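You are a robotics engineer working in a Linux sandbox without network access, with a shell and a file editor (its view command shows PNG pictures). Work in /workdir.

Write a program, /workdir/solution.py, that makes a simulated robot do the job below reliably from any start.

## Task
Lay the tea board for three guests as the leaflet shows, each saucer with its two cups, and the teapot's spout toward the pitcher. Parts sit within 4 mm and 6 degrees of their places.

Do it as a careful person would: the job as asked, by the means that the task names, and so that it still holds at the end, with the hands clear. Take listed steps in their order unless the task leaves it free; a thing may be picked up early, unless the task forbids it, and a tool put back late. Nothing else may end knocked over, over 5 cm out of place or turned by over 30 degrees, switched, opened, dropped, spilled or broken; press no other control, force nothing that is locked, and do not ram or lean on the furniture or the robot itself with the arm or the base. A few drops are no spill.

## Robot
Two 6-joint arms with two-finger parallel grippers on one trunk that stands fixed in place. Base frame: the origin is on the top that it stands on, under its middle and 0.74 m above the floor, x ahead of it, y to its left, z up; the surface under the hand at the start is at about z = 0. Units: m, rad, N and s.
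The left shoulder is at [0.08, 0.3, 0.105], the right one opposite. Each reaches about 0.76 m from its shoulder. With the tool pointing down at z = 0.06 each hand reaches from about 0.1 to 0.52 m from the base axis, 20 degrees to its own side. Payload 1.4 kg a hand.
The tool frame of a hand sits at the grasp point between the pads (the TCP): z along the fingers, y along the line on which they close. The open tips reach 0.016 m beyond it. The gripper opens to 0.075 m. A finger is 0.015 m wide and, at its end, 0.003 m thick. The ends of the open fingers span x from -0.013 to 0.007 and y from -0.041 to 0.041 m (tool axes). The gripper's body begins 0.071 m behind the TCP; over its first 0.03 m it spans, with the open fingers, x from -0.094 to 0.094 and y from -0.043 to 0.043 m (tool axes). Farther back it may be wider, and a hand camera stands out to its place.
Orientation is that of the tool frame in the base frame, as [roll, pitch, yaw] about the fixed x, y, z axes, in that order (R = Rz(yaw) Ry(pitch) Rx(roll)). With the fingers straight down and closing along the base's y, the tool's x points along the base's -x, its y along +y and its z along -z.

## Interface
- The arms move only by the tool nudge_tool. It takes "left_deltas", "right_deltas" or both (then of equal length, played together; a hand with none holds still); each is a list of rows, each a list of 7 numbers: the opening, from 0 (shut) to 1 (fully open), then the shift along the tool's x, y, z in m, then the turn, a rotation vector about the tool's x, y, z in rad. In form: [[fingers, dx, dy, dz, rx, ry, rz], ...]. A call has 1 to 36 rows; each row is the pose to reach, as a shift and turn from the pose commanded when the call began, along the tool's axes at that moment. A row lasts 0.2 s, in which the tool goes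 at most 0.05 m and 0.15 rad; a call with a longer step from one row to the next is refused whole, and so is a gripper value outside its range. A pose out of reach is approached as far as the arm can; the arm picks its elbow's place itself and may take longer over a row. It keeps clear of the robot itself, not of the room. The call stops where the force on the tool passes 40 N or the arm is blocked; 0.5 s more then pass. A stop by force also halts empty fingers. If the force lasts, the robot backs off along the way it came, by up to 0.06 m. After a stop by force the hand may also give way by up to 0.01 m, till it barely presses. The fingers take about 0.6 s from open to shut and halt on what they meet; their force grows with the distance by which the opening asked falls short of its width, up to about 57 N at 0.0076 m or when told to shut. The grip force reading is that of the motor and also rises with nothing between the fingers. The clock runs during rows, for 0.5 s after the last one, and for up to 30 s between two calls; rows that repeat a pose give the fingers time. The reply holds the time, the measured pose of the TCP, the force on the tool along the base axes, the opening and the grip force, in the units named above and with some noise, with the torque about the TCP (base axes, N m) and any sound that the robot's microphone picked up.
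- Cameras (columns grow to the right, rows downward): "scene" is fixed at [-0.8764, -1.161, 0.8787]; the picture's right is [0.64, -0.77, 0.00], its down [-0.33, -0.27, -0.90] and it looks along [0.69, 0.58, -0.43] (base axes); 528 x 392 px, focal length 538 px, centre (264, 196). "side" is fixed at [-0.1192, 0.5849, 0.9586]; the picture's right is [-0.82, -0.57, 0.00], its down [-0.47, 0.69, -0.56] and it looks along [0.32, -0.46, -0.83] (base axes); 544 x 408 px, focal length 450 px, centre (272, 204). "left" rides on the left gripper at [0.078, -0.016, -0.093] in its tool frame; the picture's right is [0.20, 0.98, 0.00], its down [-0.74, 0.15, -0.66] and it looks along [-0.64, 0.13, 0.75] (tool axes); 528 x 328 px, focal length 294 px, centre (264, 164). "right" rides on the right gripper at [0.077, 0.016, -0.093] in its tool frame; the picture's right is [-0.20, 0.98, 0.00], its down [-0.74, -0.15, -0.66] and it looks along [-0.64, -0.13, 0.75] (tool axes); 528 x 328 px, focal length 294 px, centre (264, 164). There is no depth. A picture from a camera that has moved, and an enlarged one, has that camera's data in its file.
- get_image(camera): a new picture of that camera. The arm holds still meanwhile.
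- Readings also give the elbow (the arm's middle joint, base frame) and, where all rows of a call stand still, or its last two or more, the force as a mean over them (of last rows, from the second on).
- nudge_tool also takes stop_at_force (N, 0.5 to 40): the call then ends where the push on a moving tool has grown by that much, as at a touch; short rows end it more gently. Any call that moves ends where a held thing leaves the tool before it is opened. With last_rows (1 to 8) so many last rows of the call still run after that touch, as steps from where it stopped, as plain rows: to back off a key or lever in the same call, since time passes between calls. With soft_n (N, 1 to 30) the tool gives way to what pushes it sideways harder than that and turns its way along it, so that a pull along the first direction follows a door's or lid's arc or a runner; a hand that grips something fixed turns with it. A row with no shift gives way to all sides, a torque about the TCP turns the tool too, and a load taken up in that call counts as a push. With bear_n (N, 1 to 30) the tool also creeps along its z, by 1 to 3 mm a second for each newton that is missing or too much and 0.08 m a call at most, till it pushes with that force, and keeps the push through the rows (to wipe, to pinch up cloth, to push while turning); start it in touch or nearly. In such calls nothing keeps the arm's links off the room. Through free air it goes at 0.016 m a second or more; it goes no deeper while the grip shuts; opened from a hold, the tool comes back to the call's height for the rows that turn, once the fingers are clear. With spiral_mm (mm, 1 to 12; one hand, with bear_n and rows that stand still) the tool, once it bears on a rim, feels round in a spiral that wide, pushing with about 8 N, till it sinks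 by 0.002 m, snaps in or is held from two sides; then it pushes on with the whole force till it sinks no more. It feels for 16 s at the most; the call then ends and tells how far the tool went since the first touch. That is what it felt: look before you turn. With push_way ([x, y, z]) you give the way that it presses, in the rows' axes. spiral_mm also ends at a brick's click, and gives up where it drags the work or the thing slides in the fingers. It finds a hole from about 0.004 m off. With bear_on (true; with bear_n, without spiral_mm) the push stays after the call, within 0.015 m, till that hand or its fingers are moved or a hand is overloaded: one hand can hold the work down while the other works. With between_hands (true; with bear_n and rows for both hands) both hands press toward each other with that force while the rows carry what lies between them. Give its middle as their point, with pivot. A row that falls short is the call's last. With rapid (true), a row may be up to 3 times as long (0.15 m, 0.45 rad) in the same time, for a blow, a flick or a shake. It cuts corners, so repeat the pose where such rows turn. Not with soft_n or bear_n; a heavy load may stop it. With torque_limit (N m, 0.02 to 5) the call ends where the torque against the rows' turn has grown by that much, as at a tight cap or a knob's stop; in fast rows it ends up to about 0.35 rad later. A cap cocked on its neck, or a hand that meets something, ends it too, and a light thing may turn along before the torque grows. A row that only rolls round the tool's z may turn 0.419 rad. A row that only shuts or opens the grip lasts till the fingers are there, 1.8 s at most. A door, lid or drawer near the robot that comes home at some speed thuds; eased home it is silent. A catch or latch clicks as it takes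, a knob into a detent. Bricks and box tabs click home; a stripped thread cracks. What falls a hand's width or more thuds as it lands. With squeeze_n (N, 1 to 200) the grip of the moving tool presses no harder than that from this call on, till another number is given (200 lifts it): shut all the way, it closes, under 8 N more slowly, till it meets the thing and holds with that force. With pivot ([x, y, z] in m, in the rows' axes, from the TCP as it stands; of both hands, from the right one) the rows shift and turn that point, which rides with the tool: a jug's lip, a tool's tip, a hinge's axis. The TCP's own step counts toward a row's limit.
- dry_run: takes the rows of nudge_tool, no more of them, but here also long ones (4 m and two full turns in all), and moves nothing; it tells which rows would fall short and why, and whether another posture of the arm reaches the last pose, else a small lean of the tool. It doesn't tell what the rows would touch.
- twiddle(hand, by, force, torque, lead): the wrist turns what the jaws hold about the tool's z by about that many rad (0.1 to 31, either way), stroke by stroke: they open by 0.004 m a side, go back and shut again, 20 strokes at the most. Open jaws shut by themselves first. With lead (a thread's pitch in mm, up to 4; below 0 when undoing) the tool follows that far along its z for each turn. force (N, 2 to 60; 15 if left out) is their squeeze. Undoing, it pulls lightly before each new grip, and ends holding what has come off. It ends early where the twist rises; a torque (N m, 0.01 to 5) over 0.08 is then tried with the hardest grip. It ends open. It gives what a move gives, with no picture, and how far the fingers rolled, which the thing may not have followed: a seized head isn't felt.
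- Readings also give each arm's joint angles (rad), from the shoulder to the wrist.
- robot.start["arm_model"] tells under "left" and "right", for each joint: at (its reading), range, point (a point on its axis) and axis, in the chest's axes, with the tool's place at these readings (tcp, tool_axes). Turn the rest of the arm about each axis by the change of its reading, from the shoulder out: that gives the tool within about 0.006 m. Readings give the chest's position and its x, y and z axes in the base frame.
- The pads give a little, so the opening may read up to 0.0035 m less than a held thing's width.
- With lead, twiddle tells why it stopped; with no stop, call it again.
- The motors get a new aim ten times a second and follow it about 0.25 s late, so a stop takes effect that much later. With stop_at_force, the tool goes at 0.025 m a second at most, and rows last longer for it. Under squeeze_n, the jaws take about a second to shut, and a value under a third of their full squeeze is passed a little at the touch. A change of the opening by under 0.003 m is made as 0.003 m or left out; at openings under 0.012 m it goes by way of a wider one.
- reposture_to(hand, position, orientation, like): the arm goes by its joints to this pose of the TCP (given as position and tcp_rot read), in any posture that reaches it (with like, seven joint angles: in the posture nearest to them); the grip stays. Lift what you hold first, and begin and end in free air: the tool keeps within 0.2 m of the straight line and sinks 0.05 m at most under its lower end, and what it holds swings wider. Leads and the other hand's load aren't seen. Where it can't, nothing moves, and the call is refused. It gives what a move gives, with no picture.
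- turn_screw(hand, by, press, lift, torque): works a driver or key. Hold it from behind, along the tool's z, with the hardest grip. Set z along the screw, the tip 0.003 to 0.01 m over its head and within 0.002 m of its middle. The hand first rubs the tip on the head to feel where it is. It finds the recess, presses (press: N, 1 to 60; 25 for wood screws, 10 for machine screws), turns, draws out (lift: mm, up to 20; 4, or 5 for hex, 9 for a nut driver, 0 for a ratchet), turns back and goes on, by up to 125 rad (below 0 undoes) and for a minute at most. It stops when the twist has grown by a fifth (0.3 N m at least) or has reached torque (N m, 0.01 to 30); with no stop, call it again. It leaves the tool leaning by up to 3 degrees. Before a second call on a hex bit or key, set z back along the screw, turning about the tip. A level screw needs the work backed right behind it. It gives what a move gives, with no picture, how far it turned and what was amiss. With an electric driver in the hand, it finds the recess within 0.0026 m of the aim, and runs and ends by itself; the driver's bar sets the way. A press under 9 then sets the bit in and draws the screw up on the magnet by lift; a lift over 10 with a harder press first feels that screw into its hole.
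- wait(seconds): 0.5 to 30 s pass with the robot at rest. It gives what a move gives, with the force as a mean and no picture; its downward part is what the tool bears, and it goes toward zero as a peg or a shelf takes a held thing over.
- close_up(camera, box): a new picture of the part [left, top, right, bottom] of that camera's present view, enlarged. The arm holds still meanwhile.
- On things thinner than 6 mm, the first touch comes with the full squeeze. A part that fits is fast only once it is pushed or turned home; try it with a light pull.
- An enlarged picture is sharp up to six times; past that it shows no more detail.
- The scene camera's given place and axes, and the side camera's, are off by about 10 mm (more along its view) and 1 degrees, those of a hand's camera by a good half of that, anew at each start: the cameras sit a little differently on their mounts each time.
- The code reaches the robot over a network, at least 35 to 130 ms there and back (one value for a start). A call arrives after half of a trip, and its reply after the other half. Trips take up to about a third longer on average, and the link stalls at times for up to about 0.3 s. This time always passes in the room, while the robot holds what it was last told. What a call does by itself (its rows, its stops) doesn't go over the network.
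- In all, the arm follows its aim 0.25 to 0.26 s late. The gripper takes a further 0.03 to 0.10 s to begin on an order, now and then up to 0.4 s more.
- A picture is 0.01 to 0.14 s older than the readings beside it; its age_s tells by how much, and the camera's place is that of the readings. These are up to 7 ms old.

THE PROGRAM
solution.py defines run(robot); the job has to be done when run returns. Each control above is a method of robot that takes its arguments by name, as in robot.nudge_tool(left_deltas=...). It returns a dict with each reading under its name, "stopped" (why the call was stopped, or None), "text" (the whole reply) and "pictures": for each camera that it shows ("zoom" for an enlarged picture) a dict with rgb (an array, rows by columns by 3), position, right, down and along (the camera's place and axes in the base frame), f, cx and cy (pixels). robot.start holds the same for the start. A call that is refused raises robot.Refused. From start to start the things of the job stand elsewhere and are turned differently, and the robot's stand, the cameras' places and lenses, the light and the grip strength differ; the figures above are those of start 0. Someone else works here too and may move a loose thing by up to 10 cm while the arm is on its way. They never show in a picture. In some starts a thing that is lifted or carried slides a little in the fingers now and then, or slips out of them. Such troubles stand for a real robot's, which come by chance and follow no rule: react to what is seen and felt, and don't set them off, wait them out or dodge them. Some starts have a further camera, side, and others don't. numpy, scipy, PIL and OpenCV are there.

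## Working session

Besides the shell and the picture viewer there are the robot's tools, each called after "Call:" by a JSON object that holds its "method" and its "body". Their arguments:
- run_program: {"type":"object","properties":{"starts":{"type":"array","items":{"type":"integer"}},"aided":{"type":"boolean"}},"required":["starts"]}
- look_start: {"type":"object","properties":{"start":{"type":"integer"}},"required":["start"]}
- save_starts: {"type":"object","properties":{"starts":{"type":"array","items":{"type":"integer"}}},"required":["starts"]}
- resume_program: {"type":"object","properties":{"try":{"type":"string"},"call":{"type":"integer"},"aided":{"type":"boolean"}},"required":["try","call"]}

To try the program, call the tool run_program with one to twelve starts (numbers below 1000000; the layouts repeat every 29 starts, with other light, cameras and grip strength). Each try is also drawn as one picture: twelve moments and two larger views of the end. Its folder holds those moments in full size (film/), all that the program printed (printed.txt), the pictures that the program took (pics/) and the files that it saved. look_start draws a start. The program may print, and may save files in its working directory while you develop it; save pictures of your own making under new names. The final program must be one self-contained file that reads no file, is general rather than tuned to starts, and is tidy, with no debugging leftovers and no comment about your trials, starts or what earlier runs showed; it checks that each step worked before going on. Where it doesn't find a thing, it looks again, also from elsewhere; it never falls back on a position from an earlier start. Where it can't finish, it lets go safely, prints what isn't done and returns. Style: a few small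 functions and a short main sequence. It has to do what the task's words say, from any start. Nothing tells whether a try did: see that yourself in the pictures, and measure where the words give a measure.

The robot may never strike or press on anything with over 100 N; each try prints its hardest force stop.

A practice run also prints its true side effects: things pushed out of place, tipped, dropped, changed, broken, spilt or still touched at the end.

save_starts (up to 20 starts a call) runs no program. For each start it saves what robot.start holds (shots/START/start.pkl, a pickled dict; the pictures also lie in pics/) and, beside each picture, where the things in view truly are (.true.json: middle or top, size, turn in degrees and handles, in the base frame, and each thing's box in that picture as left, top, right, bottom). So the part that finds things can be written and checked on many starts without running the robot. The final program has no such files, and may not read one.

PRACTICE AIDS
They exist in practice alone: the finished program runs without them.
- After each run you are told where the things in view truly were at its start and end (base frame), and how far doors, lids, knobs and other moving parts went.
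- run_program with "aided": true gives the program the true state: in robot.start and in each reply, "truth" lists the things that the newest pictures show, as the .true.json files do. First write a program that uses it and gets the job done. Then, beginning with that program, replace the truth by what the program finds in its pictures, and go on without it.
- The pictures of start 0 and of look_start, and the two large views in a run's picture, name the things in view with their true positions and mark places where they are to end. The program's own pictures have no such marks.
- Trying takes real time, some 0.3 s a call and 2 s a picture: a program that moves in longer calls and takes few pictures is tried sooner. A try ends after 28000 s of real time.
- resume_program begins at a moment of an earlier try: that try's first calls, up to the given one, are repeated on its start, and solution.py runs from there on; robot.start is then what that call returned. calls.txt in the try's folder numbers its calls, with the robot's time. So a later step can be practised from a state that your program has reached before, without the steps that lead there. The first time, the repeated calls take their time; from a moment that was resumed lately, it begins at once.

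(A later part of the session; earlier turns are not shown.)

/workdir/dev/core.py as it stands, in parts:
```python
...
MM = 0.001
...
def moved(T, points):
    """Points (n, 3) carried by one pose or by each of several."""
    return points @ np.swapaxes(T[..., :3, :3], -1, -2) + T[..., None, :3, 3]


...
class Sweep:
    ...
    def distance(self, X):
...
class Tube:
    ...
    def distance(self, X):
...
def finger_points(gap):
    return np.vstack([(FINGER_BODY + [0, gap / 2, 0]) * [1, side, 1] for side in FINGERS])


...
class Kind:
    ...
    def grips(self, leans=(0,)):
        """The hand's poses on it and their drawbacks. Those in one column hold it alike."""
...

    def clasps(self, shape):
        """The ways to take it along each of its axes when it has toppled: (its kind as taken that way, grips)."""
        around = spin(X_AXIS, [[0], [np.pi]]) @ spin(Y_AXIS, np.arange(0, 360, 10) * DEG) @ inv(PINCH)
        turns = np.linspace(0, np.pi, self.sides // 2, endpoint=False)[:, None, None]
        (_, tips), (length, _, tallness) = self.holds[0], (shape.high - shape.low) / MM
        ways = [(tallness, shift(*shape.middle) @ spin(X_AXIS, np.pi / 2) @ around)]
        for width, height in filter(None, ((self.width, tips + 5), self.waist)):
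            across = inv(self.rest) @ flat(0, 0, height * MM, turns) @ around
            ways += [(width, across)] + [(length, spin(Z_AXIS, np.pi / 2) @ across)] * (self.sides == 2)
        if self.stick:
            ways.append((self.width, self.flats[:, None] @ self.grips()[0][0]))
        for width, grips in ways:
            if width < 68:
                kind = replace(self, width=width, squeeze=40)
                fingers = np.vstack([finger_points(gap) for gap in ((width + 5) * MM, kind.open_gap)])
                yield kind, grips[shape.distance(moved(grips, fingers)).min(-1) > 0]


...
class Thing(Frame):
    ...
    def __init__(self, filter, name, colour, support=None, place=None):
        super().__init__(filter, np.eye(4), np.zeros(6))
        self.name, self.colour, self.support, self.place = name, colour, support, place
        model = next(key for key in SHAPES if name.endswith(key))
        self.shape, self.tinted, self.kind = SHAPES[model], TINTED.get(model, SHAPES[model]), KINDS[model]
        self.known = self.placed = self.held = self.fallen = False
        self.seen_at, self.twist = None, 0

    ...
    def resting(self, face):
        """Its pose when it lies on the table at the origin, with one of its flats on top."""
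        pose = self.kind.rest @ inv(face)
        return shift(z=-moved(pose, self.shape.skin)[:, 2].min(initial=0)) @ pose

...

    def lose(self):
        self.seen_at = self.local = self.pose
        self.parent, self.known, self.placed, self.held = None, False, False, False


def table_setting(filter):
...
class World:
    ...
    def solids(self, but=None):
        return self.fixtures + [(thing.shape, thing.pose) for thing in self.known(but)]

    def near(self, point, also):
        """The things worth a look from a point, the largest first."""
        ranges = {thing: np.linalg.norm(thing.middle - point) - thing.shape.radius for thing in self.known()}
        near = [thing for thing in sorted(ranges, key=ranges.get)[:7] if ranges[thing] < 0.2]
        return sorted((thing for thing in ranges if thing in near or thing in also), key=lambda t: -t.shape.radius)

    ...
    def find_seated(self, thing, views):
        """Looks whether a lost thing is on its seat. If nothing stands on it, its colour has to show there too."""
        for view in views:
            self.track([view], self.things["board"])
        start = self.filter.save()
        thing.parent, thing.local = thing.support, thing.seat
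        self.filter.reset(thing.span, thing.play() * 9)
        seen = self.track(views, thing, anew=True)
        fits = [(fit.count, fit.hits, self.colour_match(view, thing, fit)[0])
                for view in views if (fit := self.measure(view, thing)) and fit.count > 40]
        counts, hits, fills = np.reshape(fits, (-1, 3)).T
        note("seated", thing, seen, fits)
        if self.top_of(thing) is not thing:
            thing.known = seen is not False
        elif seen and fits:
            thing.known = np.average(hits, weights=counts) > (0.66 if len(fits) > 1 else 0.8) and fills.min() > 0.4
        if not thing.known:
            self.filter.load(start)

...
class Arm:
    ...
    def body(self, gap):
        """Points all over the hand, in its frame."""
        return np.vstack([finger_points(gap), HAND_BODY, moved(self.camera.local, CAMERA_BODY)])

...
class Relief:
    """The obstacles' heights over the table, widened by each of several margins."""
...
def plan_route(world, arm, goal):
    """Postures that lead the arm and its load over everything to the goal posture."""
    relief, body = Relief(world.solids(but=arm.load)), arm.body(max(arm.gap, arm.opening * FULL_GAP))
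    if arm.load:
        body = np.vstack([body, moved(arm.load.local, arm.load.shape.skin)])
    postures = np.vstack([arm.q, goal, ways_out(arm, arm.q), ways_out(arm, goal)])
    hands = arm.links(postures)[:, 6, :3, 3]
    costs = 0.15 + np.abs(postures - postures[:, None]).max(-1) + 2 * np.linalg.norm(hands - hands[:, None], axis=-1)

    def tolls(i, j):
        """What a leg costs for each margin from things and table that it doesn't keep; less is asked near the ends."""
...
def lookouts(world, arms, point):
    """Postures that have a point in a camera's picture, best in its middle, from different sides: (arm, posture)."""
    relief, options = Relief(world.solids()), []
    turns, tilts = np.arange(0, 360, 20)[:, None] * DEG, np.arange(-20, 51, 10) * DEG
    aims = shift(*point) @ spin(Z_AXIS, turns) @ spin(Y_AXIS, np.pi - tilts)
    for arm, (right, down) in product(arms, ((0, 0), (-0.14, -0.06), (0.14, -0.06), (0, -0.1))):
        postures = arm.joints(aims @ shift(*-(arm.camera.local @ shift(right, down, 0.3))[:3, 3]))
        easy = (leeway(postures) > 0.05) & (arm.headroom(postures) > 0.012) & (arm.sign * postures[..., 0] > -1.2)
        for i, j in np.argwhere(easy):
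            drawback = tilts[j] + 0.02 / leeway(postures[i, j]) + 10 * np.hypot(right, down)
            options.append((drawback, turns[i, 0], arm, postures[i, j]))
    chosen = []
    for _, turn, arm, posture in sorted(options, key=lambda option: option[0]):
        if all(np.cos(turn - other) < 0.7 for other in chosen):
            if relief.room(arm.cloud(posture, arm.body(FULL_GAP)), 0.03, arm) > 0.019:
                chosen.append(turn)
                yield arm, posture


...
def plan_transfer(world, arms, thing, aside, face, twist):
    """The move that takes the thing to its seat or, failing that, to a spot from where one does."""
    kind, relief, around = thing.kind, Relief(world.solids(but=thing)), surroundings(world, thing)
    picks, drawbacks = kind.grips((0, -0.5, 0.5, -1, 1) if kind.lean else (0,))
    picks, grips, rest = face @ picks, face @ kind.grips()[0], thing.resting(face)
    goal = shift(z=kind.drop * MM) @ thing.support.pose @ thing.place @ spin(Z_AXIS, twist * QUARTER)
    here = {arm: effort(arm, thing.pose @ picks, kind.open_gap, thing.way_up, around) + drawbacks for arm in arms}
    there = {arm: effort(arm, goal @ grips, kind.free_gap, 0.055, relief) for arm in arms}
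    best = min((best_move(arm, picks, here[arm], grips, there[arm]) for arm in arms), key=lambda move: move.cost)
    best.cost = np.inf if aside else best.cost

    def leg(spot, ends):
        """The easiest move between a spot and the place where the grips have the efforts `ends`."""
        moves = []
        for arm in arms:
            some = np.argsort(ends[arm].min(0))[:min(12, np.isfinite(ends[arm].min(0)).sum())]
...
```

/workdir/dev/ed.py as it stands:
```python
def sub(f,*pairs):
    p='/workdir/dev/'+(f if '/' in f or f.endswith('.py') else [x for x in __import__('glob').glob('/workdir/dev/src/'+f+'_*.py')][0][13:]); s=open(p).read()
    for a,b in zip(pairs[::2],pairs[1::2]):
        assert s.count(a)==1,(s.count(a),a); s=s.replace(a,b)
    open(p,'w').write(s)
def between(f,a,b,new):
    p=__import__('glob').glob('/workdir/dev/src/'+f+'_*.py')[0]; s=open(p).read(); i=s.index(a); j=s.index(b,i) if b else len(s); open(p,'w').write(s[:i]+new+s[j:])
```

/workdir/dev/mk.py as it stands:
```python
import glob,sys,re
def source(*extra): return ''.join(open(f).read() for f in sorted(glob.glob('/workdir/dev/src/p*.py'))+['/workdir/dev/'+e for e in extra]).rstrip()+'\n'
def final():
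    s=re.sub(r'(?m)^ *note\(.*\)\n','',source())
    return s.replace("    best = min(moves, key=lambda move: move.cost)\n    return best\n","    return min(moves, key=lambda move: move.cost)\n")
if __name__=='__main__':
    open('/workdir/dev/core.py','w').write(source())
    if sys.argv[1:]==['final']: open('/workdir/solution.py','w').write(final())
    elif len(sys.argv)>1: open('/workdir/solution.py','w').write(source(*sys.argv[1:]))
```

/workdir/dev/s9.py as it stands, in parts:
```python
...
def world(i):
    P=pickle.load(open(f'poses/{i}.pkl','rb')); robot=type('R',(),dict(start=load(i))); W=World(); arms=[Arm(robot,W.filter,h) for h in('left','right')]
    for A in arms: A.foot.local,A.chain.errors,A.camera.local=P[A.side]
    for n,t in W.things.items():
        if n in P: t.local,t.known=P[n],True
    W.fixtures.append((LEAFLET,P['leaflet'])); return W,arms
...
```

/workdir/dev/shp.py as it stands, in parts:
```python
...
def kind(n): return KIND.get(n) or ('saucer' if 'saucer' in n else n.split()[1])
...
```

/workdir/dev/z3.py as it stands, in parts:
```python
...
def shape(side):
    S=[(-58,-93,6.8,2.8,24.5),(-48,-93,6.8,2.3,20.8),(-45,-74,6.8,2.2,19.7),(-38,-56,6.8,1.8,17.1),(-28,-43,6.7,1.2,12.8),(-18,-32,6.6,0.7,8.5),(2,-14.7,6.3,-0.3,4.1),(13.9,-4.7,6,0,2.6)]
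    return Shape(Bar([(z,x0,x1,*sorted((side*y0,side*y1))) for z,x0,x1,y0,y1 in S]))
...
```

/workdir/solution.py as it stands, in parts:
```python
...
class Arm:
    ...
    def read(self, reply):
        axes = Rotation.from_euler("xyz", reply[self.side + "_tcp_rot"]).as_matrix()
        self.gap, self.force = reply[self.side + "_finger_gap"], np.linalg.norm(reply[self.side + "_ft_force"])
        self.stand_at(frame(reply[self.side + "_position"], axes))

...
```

```bash
cd /workdir/dev; cat src/p7_arm.py; cat dry.py; cat hooks.py
```

```text
# ---------------------------------------------------------------- the arms

ROW = np.array([0.04, 0.13])
HELD_UP = 2.3 * MM
CIRCLE = np.array([(np.cos(t), np.sin(t), np.sin(2 * t)) for t in np.arange(9) * np.pi / 4]
                  + [(-0.4, 0, 0), (0, 0, 0)])


def length(step):
    """A step's length in rows at full speed."""
    return np.max(np.linalg.norm(step.reshape(2, 3), axis=1) / ROW)


def standoff(hand, share=1.0):
    """Where the open hand waits and looks before it comes to a pose, and where it goes from there."""
    return shift(z=0.02 * share) @ hand @ shift(0.015 * share, 0, -0.04 * share)


def eased(rows):
    """The shares of a way that is gone in about so many rows, with half steps at both ends."""
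    count = int(np.ceil(rows))
    return np.r_[(np.arange(count) + 0.5) / count, 1] if rows > 0.15 else np.ones(1)


class Arm:
    """One arm: what is known of its errors, and how it moves."""

    def __init__(self, robot, filter, side):
        self.robot, self.side, self.sign = robot, side, 1 if side == "left" else -1
        self.base = shift(0.06, 0.3 * self.sign)
        self.foot = Frame(filter, self.base, spread(7 * MM, 0.5 * DEG))
        self.chain = Chain(filter, self.foot)
        self.hand = Frame(filter, np.eye(4), spread(0.5 * MM, 0.15 * DEG), self.chain)
        self.read(robot.start)
        self.camera = Camera(filter, robot, side, spread(4 * MM, 0.5 * DEG), self.hand, self.reading)
        self.fingers = {k: Frame(filter, shift(y=k * self.gap / 2), spread(0.3 * MM, 0.003), self.hand)
                        for k in FINGERS}
        self.opening, self.load, self.held_gap, self.tried = 0.0, None, 0.0, []

    def read(self, reply):
        axes = Rotation.from_euler("xyz", reply[self.side + "_tcp_rot"]).as_matrix()
        self.gap, self.force = reply[self.side + "_finger_gap"], np.linalg.norm(reply[self.side + "_ft_force"])
        self.stand_at(frame(reply[self.side + "_position"], axes))

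    def stand_at(self, reading):
        self.reading, self.q = reading, inverse(inv(self.base) @ reading)
        self.assume(self.q)

    def assume(self, q):
        """Moves the model to a posture. The hand's unexplained error fades with the distance."""
        if q is not self.chain.q:
            keep, hand = 0.9 * np.exp(-np.linalg.norm(q - self.chain.q) / 0.6), self.hand
            hand.filter.replace(hand.span, keep * np.eye(len(hand.filter.cov))[hand.span])
            hand.filter.cov[hand.span, hand.span] += (1 - keep ** 2) * np.diag(hand.sigma ** 2)
            hand.local = pose_of(keep * step_of(hand.local))
            self.chain.set(q)

    @property
    def pose(self):
        self.assume(self.q)
        return self.hand.pose

    def joints(self, hands):
        """The readings at which the hand truly has these poses."""
        q = inverse(inv(self.foot.pose) @ hands @ inv(self.hand.local))
        return q - self.chain.slack(q - self.chain.slack(q))

    def links(self, q):
        """Where the links and the hand truly are at these readings."""
        return self.foot.pose @ forward(q + self.chain.slack(q))

    def body(self, gap):
        """Points all over the hand, in its frame."""
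        return np.vstack([finger_points(gap), HAND_BODY, moved(self.camera.local, CAMERA_BODY)])

    def headroom(self, q):
        """How much nearer the robot lets the hand come to its own body, at these readings."""
        links = self.base @ forward(q)
        balls = moved(links[..., 6, :, :], HAND_BALLS[:, :3] * [1, self.sign, 1])
        gaps = np.minimum(TRUNK.distance(balls), UPPER_ARM_BODY.distance(moved(inv(links[..., 1, :, :]), balls)))
        return (gaps - HAND_BALLS[:, 3]).min(-1)

    def cloud(self, q, body):
        """Points all over the forearm and the hand's body in the room, at these readings."""
        links = self.links(q)
        return np.concatenate([moved(links[..., 2, :, :], FOREARM_BODY), moved(links[..., 6, :, :], body)], -2)

    def screens(self, gap):
        """The parts of the arm that may hide things: (shape, pose)."""
        hand, links = self.hand.pose, self.foot.pose @ self.chain.links
        fingers = [(shape, hand @ shift(y=side * gap / 2)) for side, shape in FINGER_SCREENS.items()]
        return fingers + [(PALM, hand)] + [(shape, links[k]) for k, shape in LINK_SCREENS.items()]

    def look(self):
        """A new picture; its camera's place also tells where the hand has come to rest."""
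        picture = self.robot.get_image(camera=self.side)["pictures"][self.side]
        self.stand_at(camera_pose(picture) @ inv(self.camera.nominal))
        return View(self.camera, picture, [self])

    def play(self, steps, **options):
        """Plays steps from where the hand is."""
        lead = np.linspace(0, steps[0], int(length(steps[0])) + 2)[1:-1]
        rows = [[self.opening, *step] for step in (*lead, *steps)]
        try:
            reply = self.robot.nudge_tool(**{self.side + "_deltas": rows}, **options)
        except self.robot.Refused as refusal:
            raise Failed(f"a move was refused: {refusal}")
        self.read(reply)
        note("play", self, steps, options, reply)
        if self.load and (self.gap < self.held_gap - 7 * MM or "left the tool" in str(reply["stopped"])):
            self.load.lose()
            self.load = None
            raise Failed("it slipped out of the fingers")
        return reply["stopped"]

    def follow(self, *postures):
        """Goes from posture to posture by the joints."""
        poses = []
        for start, end in zip((self.q, *postures), postures):
            way = self.base @ forward(np.linspace(start, end, 400))[:, 6]
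            rows = np.cumsum([length(step_of(step)) for step in inv(way[:-1]) @ way[1:]])
            poses += list(way[1:][np.searchsorted(rows, rows[-1] * eased(rows[-1]))])
        for k in range(0, len(poses), 30):
            if self.play([step_of(inv(self.reading) @ pose) for pose in poses[k:k + 30]]):
                raise Failed("the arm was stopped on its way")

    def glide(self, hand, pace=0.5, **options):
        """Goes straight to a pose. True if nothing stopped it."""
        step = step_of(inv(self.pose) @ hand)
        return not self.play(eased(length(step) / pace)[:, None] * step, **options)

    def miss(self, hand, point):
        """How far a point of the hand is from where a pose would have it, along the room's axes."""
        back = shift(*-(hand @ point)[:3, 3])
        return step_of(back @ self.pose @ inv(back @ hand))

    def creep(self, hand, point, tolerances, tries):
        """Corrects the pose until a point of the hand is where it should be, or the hand bears on something."""
        for _ in range(tries):
            if np.linalg.norm(self.miss(hand, point) / tolerances) > 1 and self.force < 22:
                self.glide(hand)

    def lower(self, hand, point, wriggle=False):
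        """Goes down to a pose, in growing circles while it is held up. True if a point of the hand gets there."""
        self.glide(hand, 0.2)
        aim, pivot = hand, shift(*(hand @ point)[:3, 3])
        for radius in (2.2 * MM, 3.5 * MM, 5 * MM)[:2 + wriggle]:
            miss = self.miss(hand, point)
            if miss[2] > HELD_UP or wriggle:
                x, y, turn = CIRCLE.T * radius
                centre = shift(*-miss[:2] / 2, -MM * (miss[2] > HELD_UP))
                circle = shift(x, y) @ centre @ pivot @ spin(Z_AXIS, turn / 0.12) @ inv(pivot) @ aim
                self.play([step_of(step) for step in inv(aim) @ circle])
                note("circle", self, radius, miss, self.miss(hand, point))
                aim, wriggle = circle[-1], False
        arrived = self.miss(hand, point)[2] < HELD_UP
        if np.linalg.norm(self.miss(aim, point)[:3]) > HELD_UP:
            self.play([step_of(inv(aim) @ shift(z=1 * MM) @ self.pose)])
        return arrived

    def withdraw(self):
        self.glide(standoff(self.pose))

    def grip(self, gap, squeeze=20):
        self.opening = min(gap / FULL_GAP, 1.0)
        self.play(np.zeros((2, 6)), squeeze_n=squeeze)


"""dry.py layouts... : the job's logic and routes without a robot"""
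import sys,time,core; from core import *; import s9
np.set_printoptions(precision=0,suppress=True,linewidth=190)
short=lambda n:"".join(w[0] for w in n.split()) if " " in n else n
tilt=lambda G:round(np.arctan2(-G[2,0],-G[2,2])/DEG)
class Dry(Job):
    def __init__(s,W,arms,routes=True,all=False):
        s.world,s.arms,s.busy,s.cameras,s.out,s.routes,s.all,s.n=W,arms,None,[],[],routes,all,0; s.board,*s.parts=W.things.values(); core.note=s.note
        for A in arms: A.q=mirrored(A,PARK); A.gap=.075; A.load=None; A.follow=lambda *p,A=A:setattr(A,'q',p[-1])
    def note(s,tag,*a):
        if tag=='route':
            level=max(len(list(a[2](*leg))) for leg in zip(a[1],a[1][1:]))
            if level>2: s.out.append(f'tight{level}')
        if tag=='trouble': s.out.append(f'!{a[0]}'); raise Missing('stuck')
    def travel(s,arm,q):
        if s.routes: Job.travel(s,arm,q)
    def search(s,t):
        if t.seen_at is None: raise Missing(t.name)
        a=np.arccos(t.up[2].clip(-1,1))/DEG
        if t.name=='teapot':
            to=0 if a<36 else 51 if a<85 else 113 if a<140 else 180; u=t.pose[2,:3]; roll=np.arctan2(u[1],u[0]); roll=np.clip(abs(roll),1.1,2.0)*np.sign(roll)
            T=spin(Y_AXIS,-to*DEG)@spin(Z_AXIS,-roll); T=spin(Z_AXIS,np.arctan2(*t.up[1::-1])+np.pi)@T; t.local=shift(*t.pose[:2,3],-moved(T,t.shape.skin)[:,2].min())@T; s.out.append(f'[{a:.0f}>{to}]')
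        elif t.name.split()[-1] in('saucer','grate','pan','strainer') and a>25:
            to=0 if a<60 else 90 if a<110 and t.name!='strainer' else 180; s.out.append(f'[{a:.0f}>{to}]')
            T=pose_of(np.r_[0,0,0,unit(np.cross(t.up,[0,0,1]))*(a-to)*DEG])@shift(*-t.middle)@t.pose; t.local=shift(*t.middle[:2],-moved(T,t.shape.skin)[:,2].min())@T
        elif t.kind.stick and a>25:
            to=0 if a<45 else 90 if a<135 else 180; s.out.append(f'[{a:.0f}>{to}]'); T=pose_of(np.r_[0,0,0,unit(np.cross(t.up,[0,0,1]))*(a-to)*DEG])@shift(*-t.middle)@t.pose; t.local=shift(*t.middle[:2],-moved(T,t.shape.skin)[:,2].min())@T
        elif 100<a<125 and not t.kind.stick or t.name in('lid','strainer') and 25<a<80:
            T=pose_of(np.r_[0,0,0,unit(np.cross(t.up,[0,0,1]))*(a-(0 if t.name in('lid','strainer') else 63 if 'tasting' in t.name else 90))*DEG])@shift(*-t.middle)@t.pose; t.local=shift(*t.middle[:2],-moved(T,t.shape.skin)[:,2].min())@T
        t.known=True; t.lie_at(t.local,FALLEN) if t.toppled else t.rest_at(t.local,ON_TABLE)
    def free_hand(s): pass
    def advance(s,part,in_turn): s.part=part; Job.advance(s,part,in_turn)
    def drag(s,t,A,p,way): s.out.append(f'DRAG {short(t.name)} {A.side[0]} {way[:2,3]*1e3}'); t.local=way@t.local
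    def take(s,t,m):
        A=m.arm; k=m.kind or t.kind; s.n+=1; A.tried.append(t.pose@m.pick)
        if m.spot is not None or m.cost>2.2 or s.all: s.out.append(f"{'' if t is s.part else '('+short(s.part.name)+')'}{'R-'*int(t.toppled)}{short(t.name)}{'>' if m.spot is not None else ':'}{A.side[0]}{m.cost:.1f}/{tilt(t.pose@m.pick)},{tilt((t.target if m.spot is None else m.spot)@m.grip)}")
        A.gap=k.open_gap; s.travel(A,A.joints(standoff(t.pose@m.pick))); A.q=A.joints(shift(z=t.way_up)@t.pose@m.pick); A.gap=k.width*MM; A.load=t; t.local=inv(m.grip); t.parent=None; t.placed=t.fallen=False; s.grip=m.grip
    def put(s,A):
        t=A.load; s.travel(A,A.joints(shift(z=(t.kind.depth+15)*MM)@t.target@s.grip)); A.load=None; A.gap=t.kind.free_gap; A.q=A.joints(standoff(shift(z=t.kind.drop*MM)@t.target@s.grip)); t.parent,t.local=t.support,t.seat
    def put_aside(s,A,spot):
        t=A.load; s.travel(A,A.joints(shift(z=.02)@spot@s.grip)); A.load=None; A.gap=t.kind.free_gap; A.q=A.joints(standoff(spot@s.grip)); t.local=spot; t.release(None)
if __name__=='__main__':
    for i in map(int,sys.argv[1:]):
        W,arms=s9.world(i); t0=time.time(); job=Dry(W,arms,all=len(sys.argv)==2)
        for t in job.parts:
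            if not t.known: t.known=t.placed=True; t.parent,t.local=t.support,t.seat; job.out.append('?'+t.name)
        try: job.lay()
        except Failed as e: job.out.append(f'FAILED {e}')
        print(i,round(time.time()-t0),'s',job.n,*job.out,'| views',[len(list(lookouts(W,arms,p))) for p in moved(job.board.pose,np.array([[0,.09,.04],[0,-.09,.04]]))],flush=True)


# ---------------------------------------------------------------- development hooks
import os, pickle, resource, time, traceback
START = int(os.getcwd().rpartition("start")[2]) if "start" in os.getcwd() else 0; INJECT = 1000 <= START < 2000; LIMIT = 2600 if INJECT else 1900 if START < 2000 else 900 if START < 3000 else 2600
np.set_printoptions(precision=1, suppress=True, linewidth=200)
cv2.setNumThreads(1)
DEV = dict(calls=0, t=0.0, log=None, tracks=[], votes={})


def say(*a):
    if DEV["log"] is None: DEV["log"] = open("log.txt", "w")
    if DEV["tracks"]: print("      see", *DEV["tracks"], file=DEV["log"]); DEV["tracks"].clear()
    if a != ("",): print(f"[{DEV['calls']} {DEV['t']:.0f}s]", *a, flush=True, file=DEV["log"])


def mmdeg(T): return step_of(T) / spread(MM, DEG)
def short(n): return "".join(w[0] for w in n.split()) if " " in n else n
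def tilt_of(G): return round(np.arctan2(-G[2, 0], -G[2, 2]) / DEG)


def note(tag, *a):
    if tag == "track":
        t, seen, counts, options, k, start = a; m, turn, shifts, _ = options[k]
        fmt = lambda m: "/".join(f"{x * 100:.0f}" if c else "-" for x, c in zip(m, counts))
        was = start[1][t.filter.members.index(t)]["local"]
        extra = f"<{'T' if not np.allclose(turn, np.eye(4)) else 'W'}{shifts}:{fmt(options[0][0])}{mmdeg(inv(was) @ t.local)}>" if shifts else ""
        DEV["tracks"].append(f"{'' if seen else '!'}{short(t.name)}:{'/'.join(f'{c:.0f}' for c in counts)}={fmt(m)}{extra}")
    elif tag == "cameras": say("CAMERAS", *[(c.name, mmdeg(inv(c.nominal) @ c.local)) for c in a[0]])
    elif tag == "drag": say("DRAG", a[0].name, a[1][0], a[1][1][-1][:2, 3] * 1e3 if a[1][1] else "")
    elif tag == "shove": say("SHOVE", a[0].name, *([f"{a[1][0]:.1f}", a[1][1][0].side, "tip", (a[0].pose @ a[1][1][1] @ TIP)[:3, 3] * 1e3, "way", a[1][1][2][:2, 3] * 1e3] if a[1][1] else ["none"]))
    elif tag == "righting":
        t, m = a; ang = lambda v: round(np.arccos(np.clip(v, -1, 1)) / DEG)
        say("RIGHT", t.name, ang(t.up[2]), t.middle * 1e3, *(["none"] if m.cost == np.inf else [f"{m.cost:.1f}", m.arm.side, f"w{m.kind.width:.0f}", ang(-(t.pose @ m.pick)[2, 2]), ">", ang(-(m.spot @ m.grip)[2, 2]), "up", ang((m.spot @ inv(t.kind.rest))[2, 2]), m.spot[:2, 3] * 1e3]))
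    elif tag == "fallen" and a[1] > 0.5: DEV["tracks"].append(f"{'f' if a[0].fallen else 'S'}{np.arccos(a[0].up[2].clip(-1, 1)) / DEG:.0f}:{a[1]:.2f}*{a[2]}")
    elif tag == "seated": say("seated?", a[0].name, a[1], *[f"{c}/{h:.2f}/{f:.2f}" for c, h, f in a[2]])
    elif tag == "inspected":
        say("INSPECT", *[f"{short(t.name)}:{DEV['votes'].get(t)}" for t in a[1]]); DEV["votes"] = {}
        for t, s in a[1].items():
            if s < 0: say("LOST", t.name)
    elif tag == "vote": DEV["votes"][a[0]] = DEV["votes"].get(a[0], "") + ("." if a[1] is None else "+" if a[2] else "x" if a[1] else "!")
    elif tag == "play":
        arm, steps, options, r = a
        if r["stopped"] or "spiral_mm" in options or "reach" in r["text"]: say("STOP", (r["stopped"] or "")[:60], "|", "".join(l for l in r["text"].split("\n") if "out of reach" in l)[62:130])
    elif tag == "plan":
        t, here, there, m = a[:4]
        if m.cost == np.inf: return t.rolled or say("PLAN none", t.name, [min(c.min() for c in e.values()) for e in (here, there)], t.pose[:3, 3] * 1e3)
        say("PLAN", t.name, f"{m.cost:.1f}", m.arm.side, "tilt", tilt_of(t.pose @ m.pick), tilt_of((t.target if m.spot is None else m.spot) @ m.grip), *(["twist", t.twist, ">", a[4]] if t.rolled else []), "at", t.pose[:3, 3] * 1e3, "" if m.spot is None else ("spot", m.spot[:2, 3] * 1e3))
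    elif tag == "route":
        level = max(len(list(a[2](*leg))) for leg in zip(a[1], a[1][1:]))
        if level > 1: say("route tight", level, len(a[1]))
    elif tag == "grasp":
        arm, t, m = a; say("grasp", arm.miss(t.pose @ m, PINCH) / spread(MM, DEG))
    elif tag in ("lower", "down"):
        arm, t, h = a; say("blocked" if tag == "down" and not t.fits(1.2, t.kind.drop * MM) else tag, arm.miss(h, t.local) / spread(MM, DEG), "F", np.array(DEV["last"][arm.side + "_ft_force"]), f"gap {arm.gap * 1e3:.1f}", "stray", t.stray * 1e3)
    elif tag == "centred": say("centred", a[1].stray * 1e3, mmdeg(inv(a[1].target) @ a[1].pose), "F", np.array(DEV["last"][a[0].side + "_ft_force"]))
    elif tag == "circle": say("   circle", f"{a[1] * 1e3:.1f}", a[2][:3] * 1e3, a[3] / spread(MM, DEG), "F", np.array(DEV["last"][a[0].side + "_ft_force"]))
    elif tag == "placed":
        arm, t = a; say("PLACED" if t.is_seated() else "PUT" if t.parent else "ASIDE", t.name, *[mmdeg(inv(t.target) @ t.pose), "stray", t.stray * 1e3] if t.parent else "")
    elif tag == "stopped": say("STOPPED", traceback.format_exc()[-900:])
    elif tag == "lip": DEV["tracks"].append(f"lip{3 * a[0].argmax() - 30}:{a[0].max():.0f}/{a[0][9:12].max():.0f}")
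    elif tag == "trouble": say("TROUBLE", a[0])
    elif tag == "find" and DEV["calls"] > 70: say("find", a[1].name, f"{a[2]:.2f}", a[3], a[4], a[5][:3, 3] * 1e3)


class Recorder:
    def __init__(self, robot):
        self.robot, self.start, self.Refused = robot, robot.start, robot.Refused
        self.file = open("rec.pkl", "wb"); self.dump("start", {}, robot.start)
    def dump(self, name, kw, r):
        light = dict(r, pictures={c: {k: v for k, v in p.items() if k != "rgb"} for c, p in r.get("pictures", {}).items()})
        pickle.dump((name, kw, light), self.file); self.file.flush()
    def __getattr__(self, name):
        def call(**kw):
            if DEV["tracks"]: say("")
            r = getattr(self.robot, name)(**kw); DEV["calls"] += 1; DEV["t"] = r.get("time", DEV["t"])
            if name == "nudge_tool": DEV["last"] = r
            DEV["truth"] = r.get("truth", [])
            self.dump(name, kw, r)
            if DEV["t"] > LIMIT: raise TimeoutError("dev limit")
            return r
        return call


def event(*a):
    if "events" not in DEV: DEV["events"] = open("events.pkl", "wb")
    pickle.dump((DEV["calls"], *a), DEV["events"]); DEV["events"].flush()


def logged(cls, name, describe):
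    plain = getattr(cls, name)
    def call(self, *a, **k):
        if not DEV.get("inside"): event(name, *describe(self, *a, **k))
        DEV["inside"] = DEV.get("inside", 0) + 1
        try: return plain(self, *a, **k)
        finally: DEV["inside"] -= 1
    setattr(cls, name, call)


def dump_look(job, arm, first):
    if "looks" not in DEV: DEV["looks"] = open("looks.pkl", "wb")
    for a in job.arms: a.assume(a.q)
    pickle.dump(dict(call=first, last=DEV["calls"], side=arm.side, gap=arm.gap, hand=arm.pose, load=arm.load and arm.load.name, poses={t.name: t.pose for t in job.world.known()},
                     cameras={c.name: c.pose for c in (arm.camera, *job.cameras)}, links={a.side: (a.foot.pose @ a.chain.links, a.hand.pose, a.gap) for a in job.arms}, leaflet=job.world.fixtures[-1][1]), DEV["looks"]); DEV["looks"].flush()


plain_look = Job.look
def dumped_look(job, arm, *a, **k):
    first = DEV["calls"] + 1
    try: return plain_look(job, arm, *a, **k)
    finally: dump_look(job, arm, first)
Job.look = dumped_look
logged(Job, "look", lambda job, arm, *w, **k: (arm.side, [t.name for t in w], k, [t.name for t in job.parts if t.placed]))
logged(Job, "search", lambda job, t: (t.name,))
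logged(Job, "inspect", lambda job: ())
logged(Thing, "hold", lambda t, hand, level, grip: (t.name, t.filter.members.index(hand), level, grip))
logged(Thing, "release", lambda t, support: (t.name, bool(support)))
logged(Thing, "lose", lambda t: (t.name, t.local))
plain_views = Job.views_of
def dumped_views(job, *a):
    for view in plain_views(job, *a):
        first = DEV["calls"]
        try: yield view
        finally: dump_look(job, view.stances[0][0], first)
Job.views_of = dumped_views
plain_run = run
def run(robot):
    t0 = time.time()
    try: plain_run(Recorder(robot))
    except Exception: say(traceback.format_exc()); print("CRASH", traceback.format_exc()[-200:])
    say("END real", round(time.time() - t0), "cpu", round(time.process_time()), "rss", resource.getrusage(0).ru_maxrss // 1024)


def dump_state(job):
    F = job.world.filter; index = {id(m): k for k, m in enumerate(F.members)}
    keep = ("local", "errors", "q", "links", "known", "placed", "held", "fallen", "seen_at", "table_hue")
    return dict(cov=F.cov.copy(), cameras=[c.name for c in job.cameras], leaflet=job.world.fixtures[3][1], arms=[(a.reading, a.gap, a.opening) for a in job.arms], busy=job.busy and job.busy.side,
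                members=[dict({k: v for k, v in vars(m).items() if k in keep}, parent=index.get(id(m.parent))) for m in F.members])


NAME = {'drip pan':'pan','bamboo grate':'grate','clay teapot':'teapot','teapot infuser':'infuser','clay lid':'lid','sharing pitcher':'pitcher','copper strainer':'strainer','tool block':'block','bamboo scoop':'scoop','pot brush':'brush'}
def truth_of(thing): return next(((t["centre"], t["tilt"]) for t in DEV.get("truth", []) if NAME.get(t["name"], t["name"].replace("oblong ", "")) == thing.name), None)
plain_search = Job.search
def dumped_search(job, thing):
    if "searches" not in DEV: DEV["searches"] = open("searches.pkl", "wb")
    say("SEARCH", thing.name); pickle.dump(dict(call=DEV["calls"], name=thing.name, state=dump_state(job)), DEV["searches"]); DEV["searches"].flush()
    try: return plain_search(job, thing)
    finally: say("FOUND" if thing.known else "NOT FOUND", thing.name, thing.middle * 1e3, round(np.arccos(thing.up[2].clip(-1, 1)) / DEG), "seat" if thing.parent else "fallen" if thing.fallen else "table", "truth", truth_of(thing))
Job.search = dumped_search

if INJECT:
    RNG = np.random.default_rng(START)
    pools = (["infuser", "pitcher"], ["block", "scoop", "teapot", "lid", "strainer", "brush"], ["green aroma cup", "white aroma cup"], ["green tasting cup", "white tasting cup", "white saucer"])
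    DROPS = {str(RNG.choice(p)) for p in pools} | {str(RNG.choice(pools[1]))}
    plain_put, plain_hold = Job.put, Job.take
    def put(job, arm):
        thing, W = arm.load, job.world
        if thing.name not in DROPS: return plain_put(job, arm)
        DROPS.remove(thing.name); relief = Relief(W.solids(but=thing)); over = RNG.random() < 0.4; spots = free_spots(W, thing, relief, np.eye(4)); want = RNG.uniform(40, 90) * DEG
        spots = spots[np.abs(spots[:, 1, 3] - job.board.pose[1, 3]) < 0.42]
        for k in range(1200):
            at = thing.target[:3, 3] + [*RNG.uniform(-.07, .07, 2), 0] if over and k < 600 else spots[RNG.integers(len(spots)), :3, 3]
            pose = flat(*at[:2], 0, RNG.uniform(0, 2 * np.pi)) @ spin(X_AXIS, want * (1 - k % 600 / 900)) @ spin(Z_AXIS, RNG.uniform(0, 2 * np.pi)) @ thing.kind.rest; skin = moved(pose, thing.shape.skin)
            hand = shift(z=0.04 + (relief.widened[relief.cells(skin)][:, 3] - skin[:, 2]).max()) @ pose @ inv(thing.local)
            if hand[2, 2] > -0.3: continue
            q = arm.joints(hand)
            if leeway(q) > 0.15 and arm.sign * q[0] > -0.8 and relief.room(arm.cloud(q, arm.body(FULL_GAP)), 0.02, arm) > 0.014: break
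        else: return plain_put(job, arm)
        job.travel(arm, q); arm.assume(arm.q); say("INJECT drop", thing.name, "over" if over else "", thing.middle * 1e3); thing.lose(); arm.load = None; arm.grip(FULL_GAP)
        raise Failed("injected drop")
    Job.put = put
    plain_thing_hold = Thing.hold
    def hold(thing, *a):
        plain_thing_hold(thing, *a)
        if RNG.random() < 0.25 and not thing.fallen:
            off = np.array([RNG.uniform(-4, 4), 0, RNG.uniform(-5, 2), 0, RNG.uniform(-10, 10), 0]); say("INJECT slide", thing.name, off)
            thing.local = PINCH @ pose_of(off * spread(MM, DEG)) @ inv(PINCH) @ thing.local; thing.filter.reset(thing.span, thing.play())
    Thing.hold = hold


def roll_of(t): return round(np.arctan2(t.pose[2, 1], t.pose[2, 0]) / DEG)
if 2000 <= START < 2100:
    LIMIT = 1200; plain_lay = Job.lay
    def lay(job):
        W = job.world; t = W.things["scoop"]; rng = np.random.default_rng(START)
        for p in job.parts: p.placed = p.name != "block"
        plain_lay(job)
        while True:
            try:
                job.free_hand(); t.placed = False
                if not t.known: job.search(t)
                if t.parent is None and (t.rolled or t.toppled or t.fallen and t.middle[2] > 0.015):
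                    say("ROLLED", roll_of(t)); plain_lay(job)
                    for view in job.views_of(t.middle, 1): seen = W.track([view], t)
                    say("RESULT twist", t.twist, "seen", seen, [(x["centre"], x["yaw"]) for x in DEV["truth"] if "scoop" in x["name"]]); t.placed = False
                move = plan_move(W, job.arms, t)
                if move.cost == np.inf: job.advance(t, True); continue
                job.take(t, move); arm = move.arm; relief = Relief(W.solids(but=t)); spots = free_spots(W, t, relief, t.kind.rest); spots = spots[np.abs(spots[:, 1, 3] - job.board.pose[1, 3]) < 0.4]
                poses = np.array([shift(z=rng.uniform(0.09, 0.13)) @ spots[rng.integers(len(spots))] @ shift(*t.shape.middle) @ spin(Y_AXIS, rng.uniform(-1, 1)) @ spin(Z_AXIS, rng.choice([-1, 1]) * rng.uniform(0.9, 2)) @ shift(*-t.shape.middle) for _ in range(600)]) @ inv(t.local)
                costs = effort(arm, poses, 0.075, 0.02, relief); job.travel(arm, arm.joints(poses[costs.argmin()]))
                arm.assume(arm.q); say("INJECT drop", t.middle * 1e3); t.lose(); arm.load = None; arm.grip(FULL_GAP); arm.glide(standoff(arm.pose) @ spin(X_AXIS, 0)); job.park()
            except Missing: raise
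            except Failed as e: say("TROUBLE", e)
    Job.lay = lay


def drop_on_way(job, arm, goal, rng, where=None):
    """opens the fingers part way along the route"""
    thing = arm.load; route = np.vstack([arm.q, plan_route(job.world, arm, goal)]); q = np.vstack([np.linspace(a, b, 60) for a, b in zip(route, route[1:])])
    at = (arm.links(q)[:, 6] @ thing.local)[:, :3, 3]; far = np.r_[0, np.cumsum(np.linalg.norm(np.diff(at, axis=0), axis=1))]
    k = np.searchsorted(far, rng.uniform(0.1, 0.95) * far[-1]) if where is None else where(at)
    arm.follow(*route[1:1 + k // 60], q[k]); arm.assume(arm.q); say("INJECT drop", thing.name, thing.middle * 1e3); thing.lose(); arm.load = None; arm.grip(FULL_GAP)
    raise Failed("injected drop")


if 2100 <= START < 2200 or 3000 <= START < 4000:
    RNG = np.random.default_rng(START); plain_put = Job.put; EDGE = START < 3000
    NAMES = list(table_setting(Filter()))[1:]
    DROPS = ["grate"] * 2 + [f"{c} saucer" for c in ("green", "white", "blue")] * 2 if EDGE else [*map(str, RNG.choice(NAMES, 6, replace=False)), *["scoop"] * (START % 2)]
    def put(job, arm):
        thing = arm.load
        if thing.name not in DROPS: return plain_put(job, arm)
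        DROPS.remove(thing.name); goal = arm.joints(shift(z=thing.kind.depth * MM + 0.015) @ thing.target @ inv(thing.local))
        def edge(at):
            x, y, _ = np.abs(moved(inv(job.board.pose), at)).T; return np.abs(np.maximum(x - 0.1, y - 0.18) - 0.012).argmin()
        drop_on_way(job, arm, goal, RNG, edge if EDGE else None)
    Job.put = put
    if EDGE:
        plain_lay, plain_advance = Job.lay, Job.advance
        def lay(job):
            job.parts = [p for p in job.parts if p.name in ("pan", "grate") or "saucer" in p.name]
            job.world.due = lambda: max((p for p in job.parts if not p.placed), key=lambda p: p.fallen)
            plain_lay(job); raise Missing("trial over")
        def advance(job, part, in_turn):
            if part.fallen and not getattr(part, "shoved", 0) and (shove := plan_shove(job.world, job.arms, part)):
                job.drag(part, *shove); part.shoved = 1; return
            part.shoved = 0; plain_advance(job, part, in_turn)
        Job.lay, Job.advance = lay, advance
```

```bash
cd /workdir/dev; export OMP_NUM_THREADS=1 OPENBLAS_NUM_THREADS=1; python mk.py; (python dry.py 0 1 2 3 > before.txt 2>&1); cat > e11.py <<'EOF'
from ed import *
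sub('p8', '''    picks, grips, rest = face @ picks, face @ kind.grips()[0], thing.resting(face)
''', '''    picks, grips, rest = face @ picks, face @ kind.grips()[0], thing.resting(face)
    if kind.stick:
        drawbacks = np.where(kind.shuts_on(thing.shape, grips).all(0), drawbacks, np.inf)
''')
sub('p6', '''    def clasps(self, shape):
''', '''    def shuts_on(self, shape, grips):
        """Whether the fingers get from open to their hold without meeting a wider part of it."""
        fingers = np.vstack([finger_points(gap) for gap in ((self.width + 5) * MM, self.open_gap)])
        return shape.distance(moved(grips, fingers)).min(-1) > 0

    def clasps(self, shape):
''')
sub('p6', '''                fingers = np.vstack([finger_points(gap) for gap in ((width + 5) * MM, kind.open_gap)])
                yield kind, grips[shape.distance(moved(grips, fingers)).min(-1) > 0]
''', '''                yield kind, grips[kind.shuts_on(shape, grips)]
''')
sub('p6', '''        self.known = self.placed = self.held = self.fallen = False
''', '''        self.known = self.placed = self.held = self.fallen = self.lingers = False
''')
sub('p6', '''    def lose(self):
        self.seen_at = self.local = self.pose
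''', '''    def lose(self):
        """Marks it as one to be looked for. Unless it was in the hand, it may well linger where it was."""
        self.seen_at = self.local = self.pose
        self.lingers = not self.held
''')
sub('p6', '''    def near(self, point, also):
''', '''    def obstacles(self, but=None):
        lost = [thing for thing in self.things.values() if thing.lingers and not thing.known]
        return self.solids(but) + [(thing.shape, thing.seen_at) for thing in lost]

    def near(self, point, also):
''')
sub('p8', '''    relief, body = Relief(world.solids(but=arm.load)), arm.body(max''', '''    relief, body = Relief(world.obstacles(but=arm.load)), arm.body(max''')
sub('p8', '''    relief, options = Relief(world.solids()), []''', '''    relief, options = Relief(world.obstacles()), []''')
sub('p6', '''            thing.known = np.average(hits, weights=counts) > (0.66 if len(fits) > 1 else 0.8) and fills.min() > 0.4
''', '''            hits, fills = np.average([hits, fills], axis=1, weights=counts)
            thing.known = hits > (0.66 if len(fits) > 1 else 0.8) and fills > 0.35
''')
EOF
python e11.py; python mk.py; python dry.py 0 1 2 3 > after.txt 2>&1; cat before.txt after.txt | cut -c1-400
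```

```text
0 59 s 23 pitcher>r2.9/40,40 block>r3.1/15,15 scoop>r4.0/35,35 scoop:r2.2/-25,65 brush>r4.2/15,15 brush:r2.4/-20,70 | views [3, 3]
1 53 s 21 scoop>r3.4/-20,-20 ws>r3.1/5,5 | views [5, 4]
2 45 s 20 brush>r3.9/35,35 | views [4, 5]
3 58 s 22 grate>r2.4/20,20 scoop>l3.3/5,5 brush>l3.0/0,0 ws:l4.2/5,5 | views [4, 4]
0 77 s 23 pitcher>r2.9/40,40 block>r3.1/15,15 scoop>r4.0/35,35 scoop:r2.2/-25,65 brush>r4.2/15,15 brush:r2.4/-20,70 | views [3, 3]
1 57 s 21 scoop>r3.4/-20,-20 ws>r3.1/5,5 | views [5, 4]
2 47 s 20 brush>r3.9/35,35 | views [4, 5]
3 56 s 22 grate>r2.4/20,20 scoop>l3.3/5,5 brush>l3.0/0,0 ws:l4.2/5,5 | views [4, 4]
```

```bash
cd /workdir/dev; export OMP_NUM_THREADS=1 OPENBLAS_NUM_THREADS=1; cat t37.py; timeout 500 python t37.py 0 3 4 | cut -c1-300
```

```text
from dry import *
for seed in map(int,sys.argv[1:]):
  for r in (1,2,3):
    W,arms=s9.world(seed); job=Dry(W,arms,routes=True,all=True); t=W.things['scoop']; job.parts=job.parts[:job.parts.index(t)+1]; t0=time.time()
    for p in job.parts[:-1]: p.parent,p.local,p.known,p.placed=p.support,p.seat,True,True
    spots=free_spots(W,t,Relief(W.solids(but=t)),t.resting(t.kind.flats[r])); t.lie_at(spots[(seed*3+r)%len(spots)],FALLEN)
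    try: job.lay()
    except Failed as e: job.out.append(f'FAILED {e}')
    print(seed,r,'twist',t.twist,round(time.time()-t0),'s',*job.out,flush=True)
0 1 twist 0 26 s scoop>r3.2/5,5 scoop:r2.1/-30,60 scoop:l1.3/55,55
0 2 twist 0 25 s scoop>r3.2/5,5 scoop:l1.8/45,-45 scoop:l1.1/45,45
0 3 twist 0 7 s scoop>r3.2/10,10 scoop:l2.3/50,-40
3 1 twist 0 22 s scoop>l3.7/-10,-10 scoop:l1.9/-25,65 scoop:l1.9/45,45
3 2 twist 2 14 s scoop>r3.3/5,5 scoop:l2.3/-30,60
3 3 twist 1 14 s scoop>r3.2/0,0 scoop:l2.3/-35,55
4 1 twist -1 9 s scoop:l1.9/-35,55
4 2 twist 2 14 s scoop>l3.6/0,0 scoop:l2.3/-30,60
4 3 twist 1 15 s scoop>r3.4/-10,-10 scoop:l2.3/-35,55
```

```bash
cd /workdir/dev; export OMP_NUM_THREADS=1 OPENBLAS_NUM_THREADS=1; cp -r src src_ctx16a; python mk.py hooks.py; python -c "import ast;ast.parse(open('/workdir/solution.py').read())"; wc -l /workdir/solution.py
```

```text
2544 /workdir/solution.py
```

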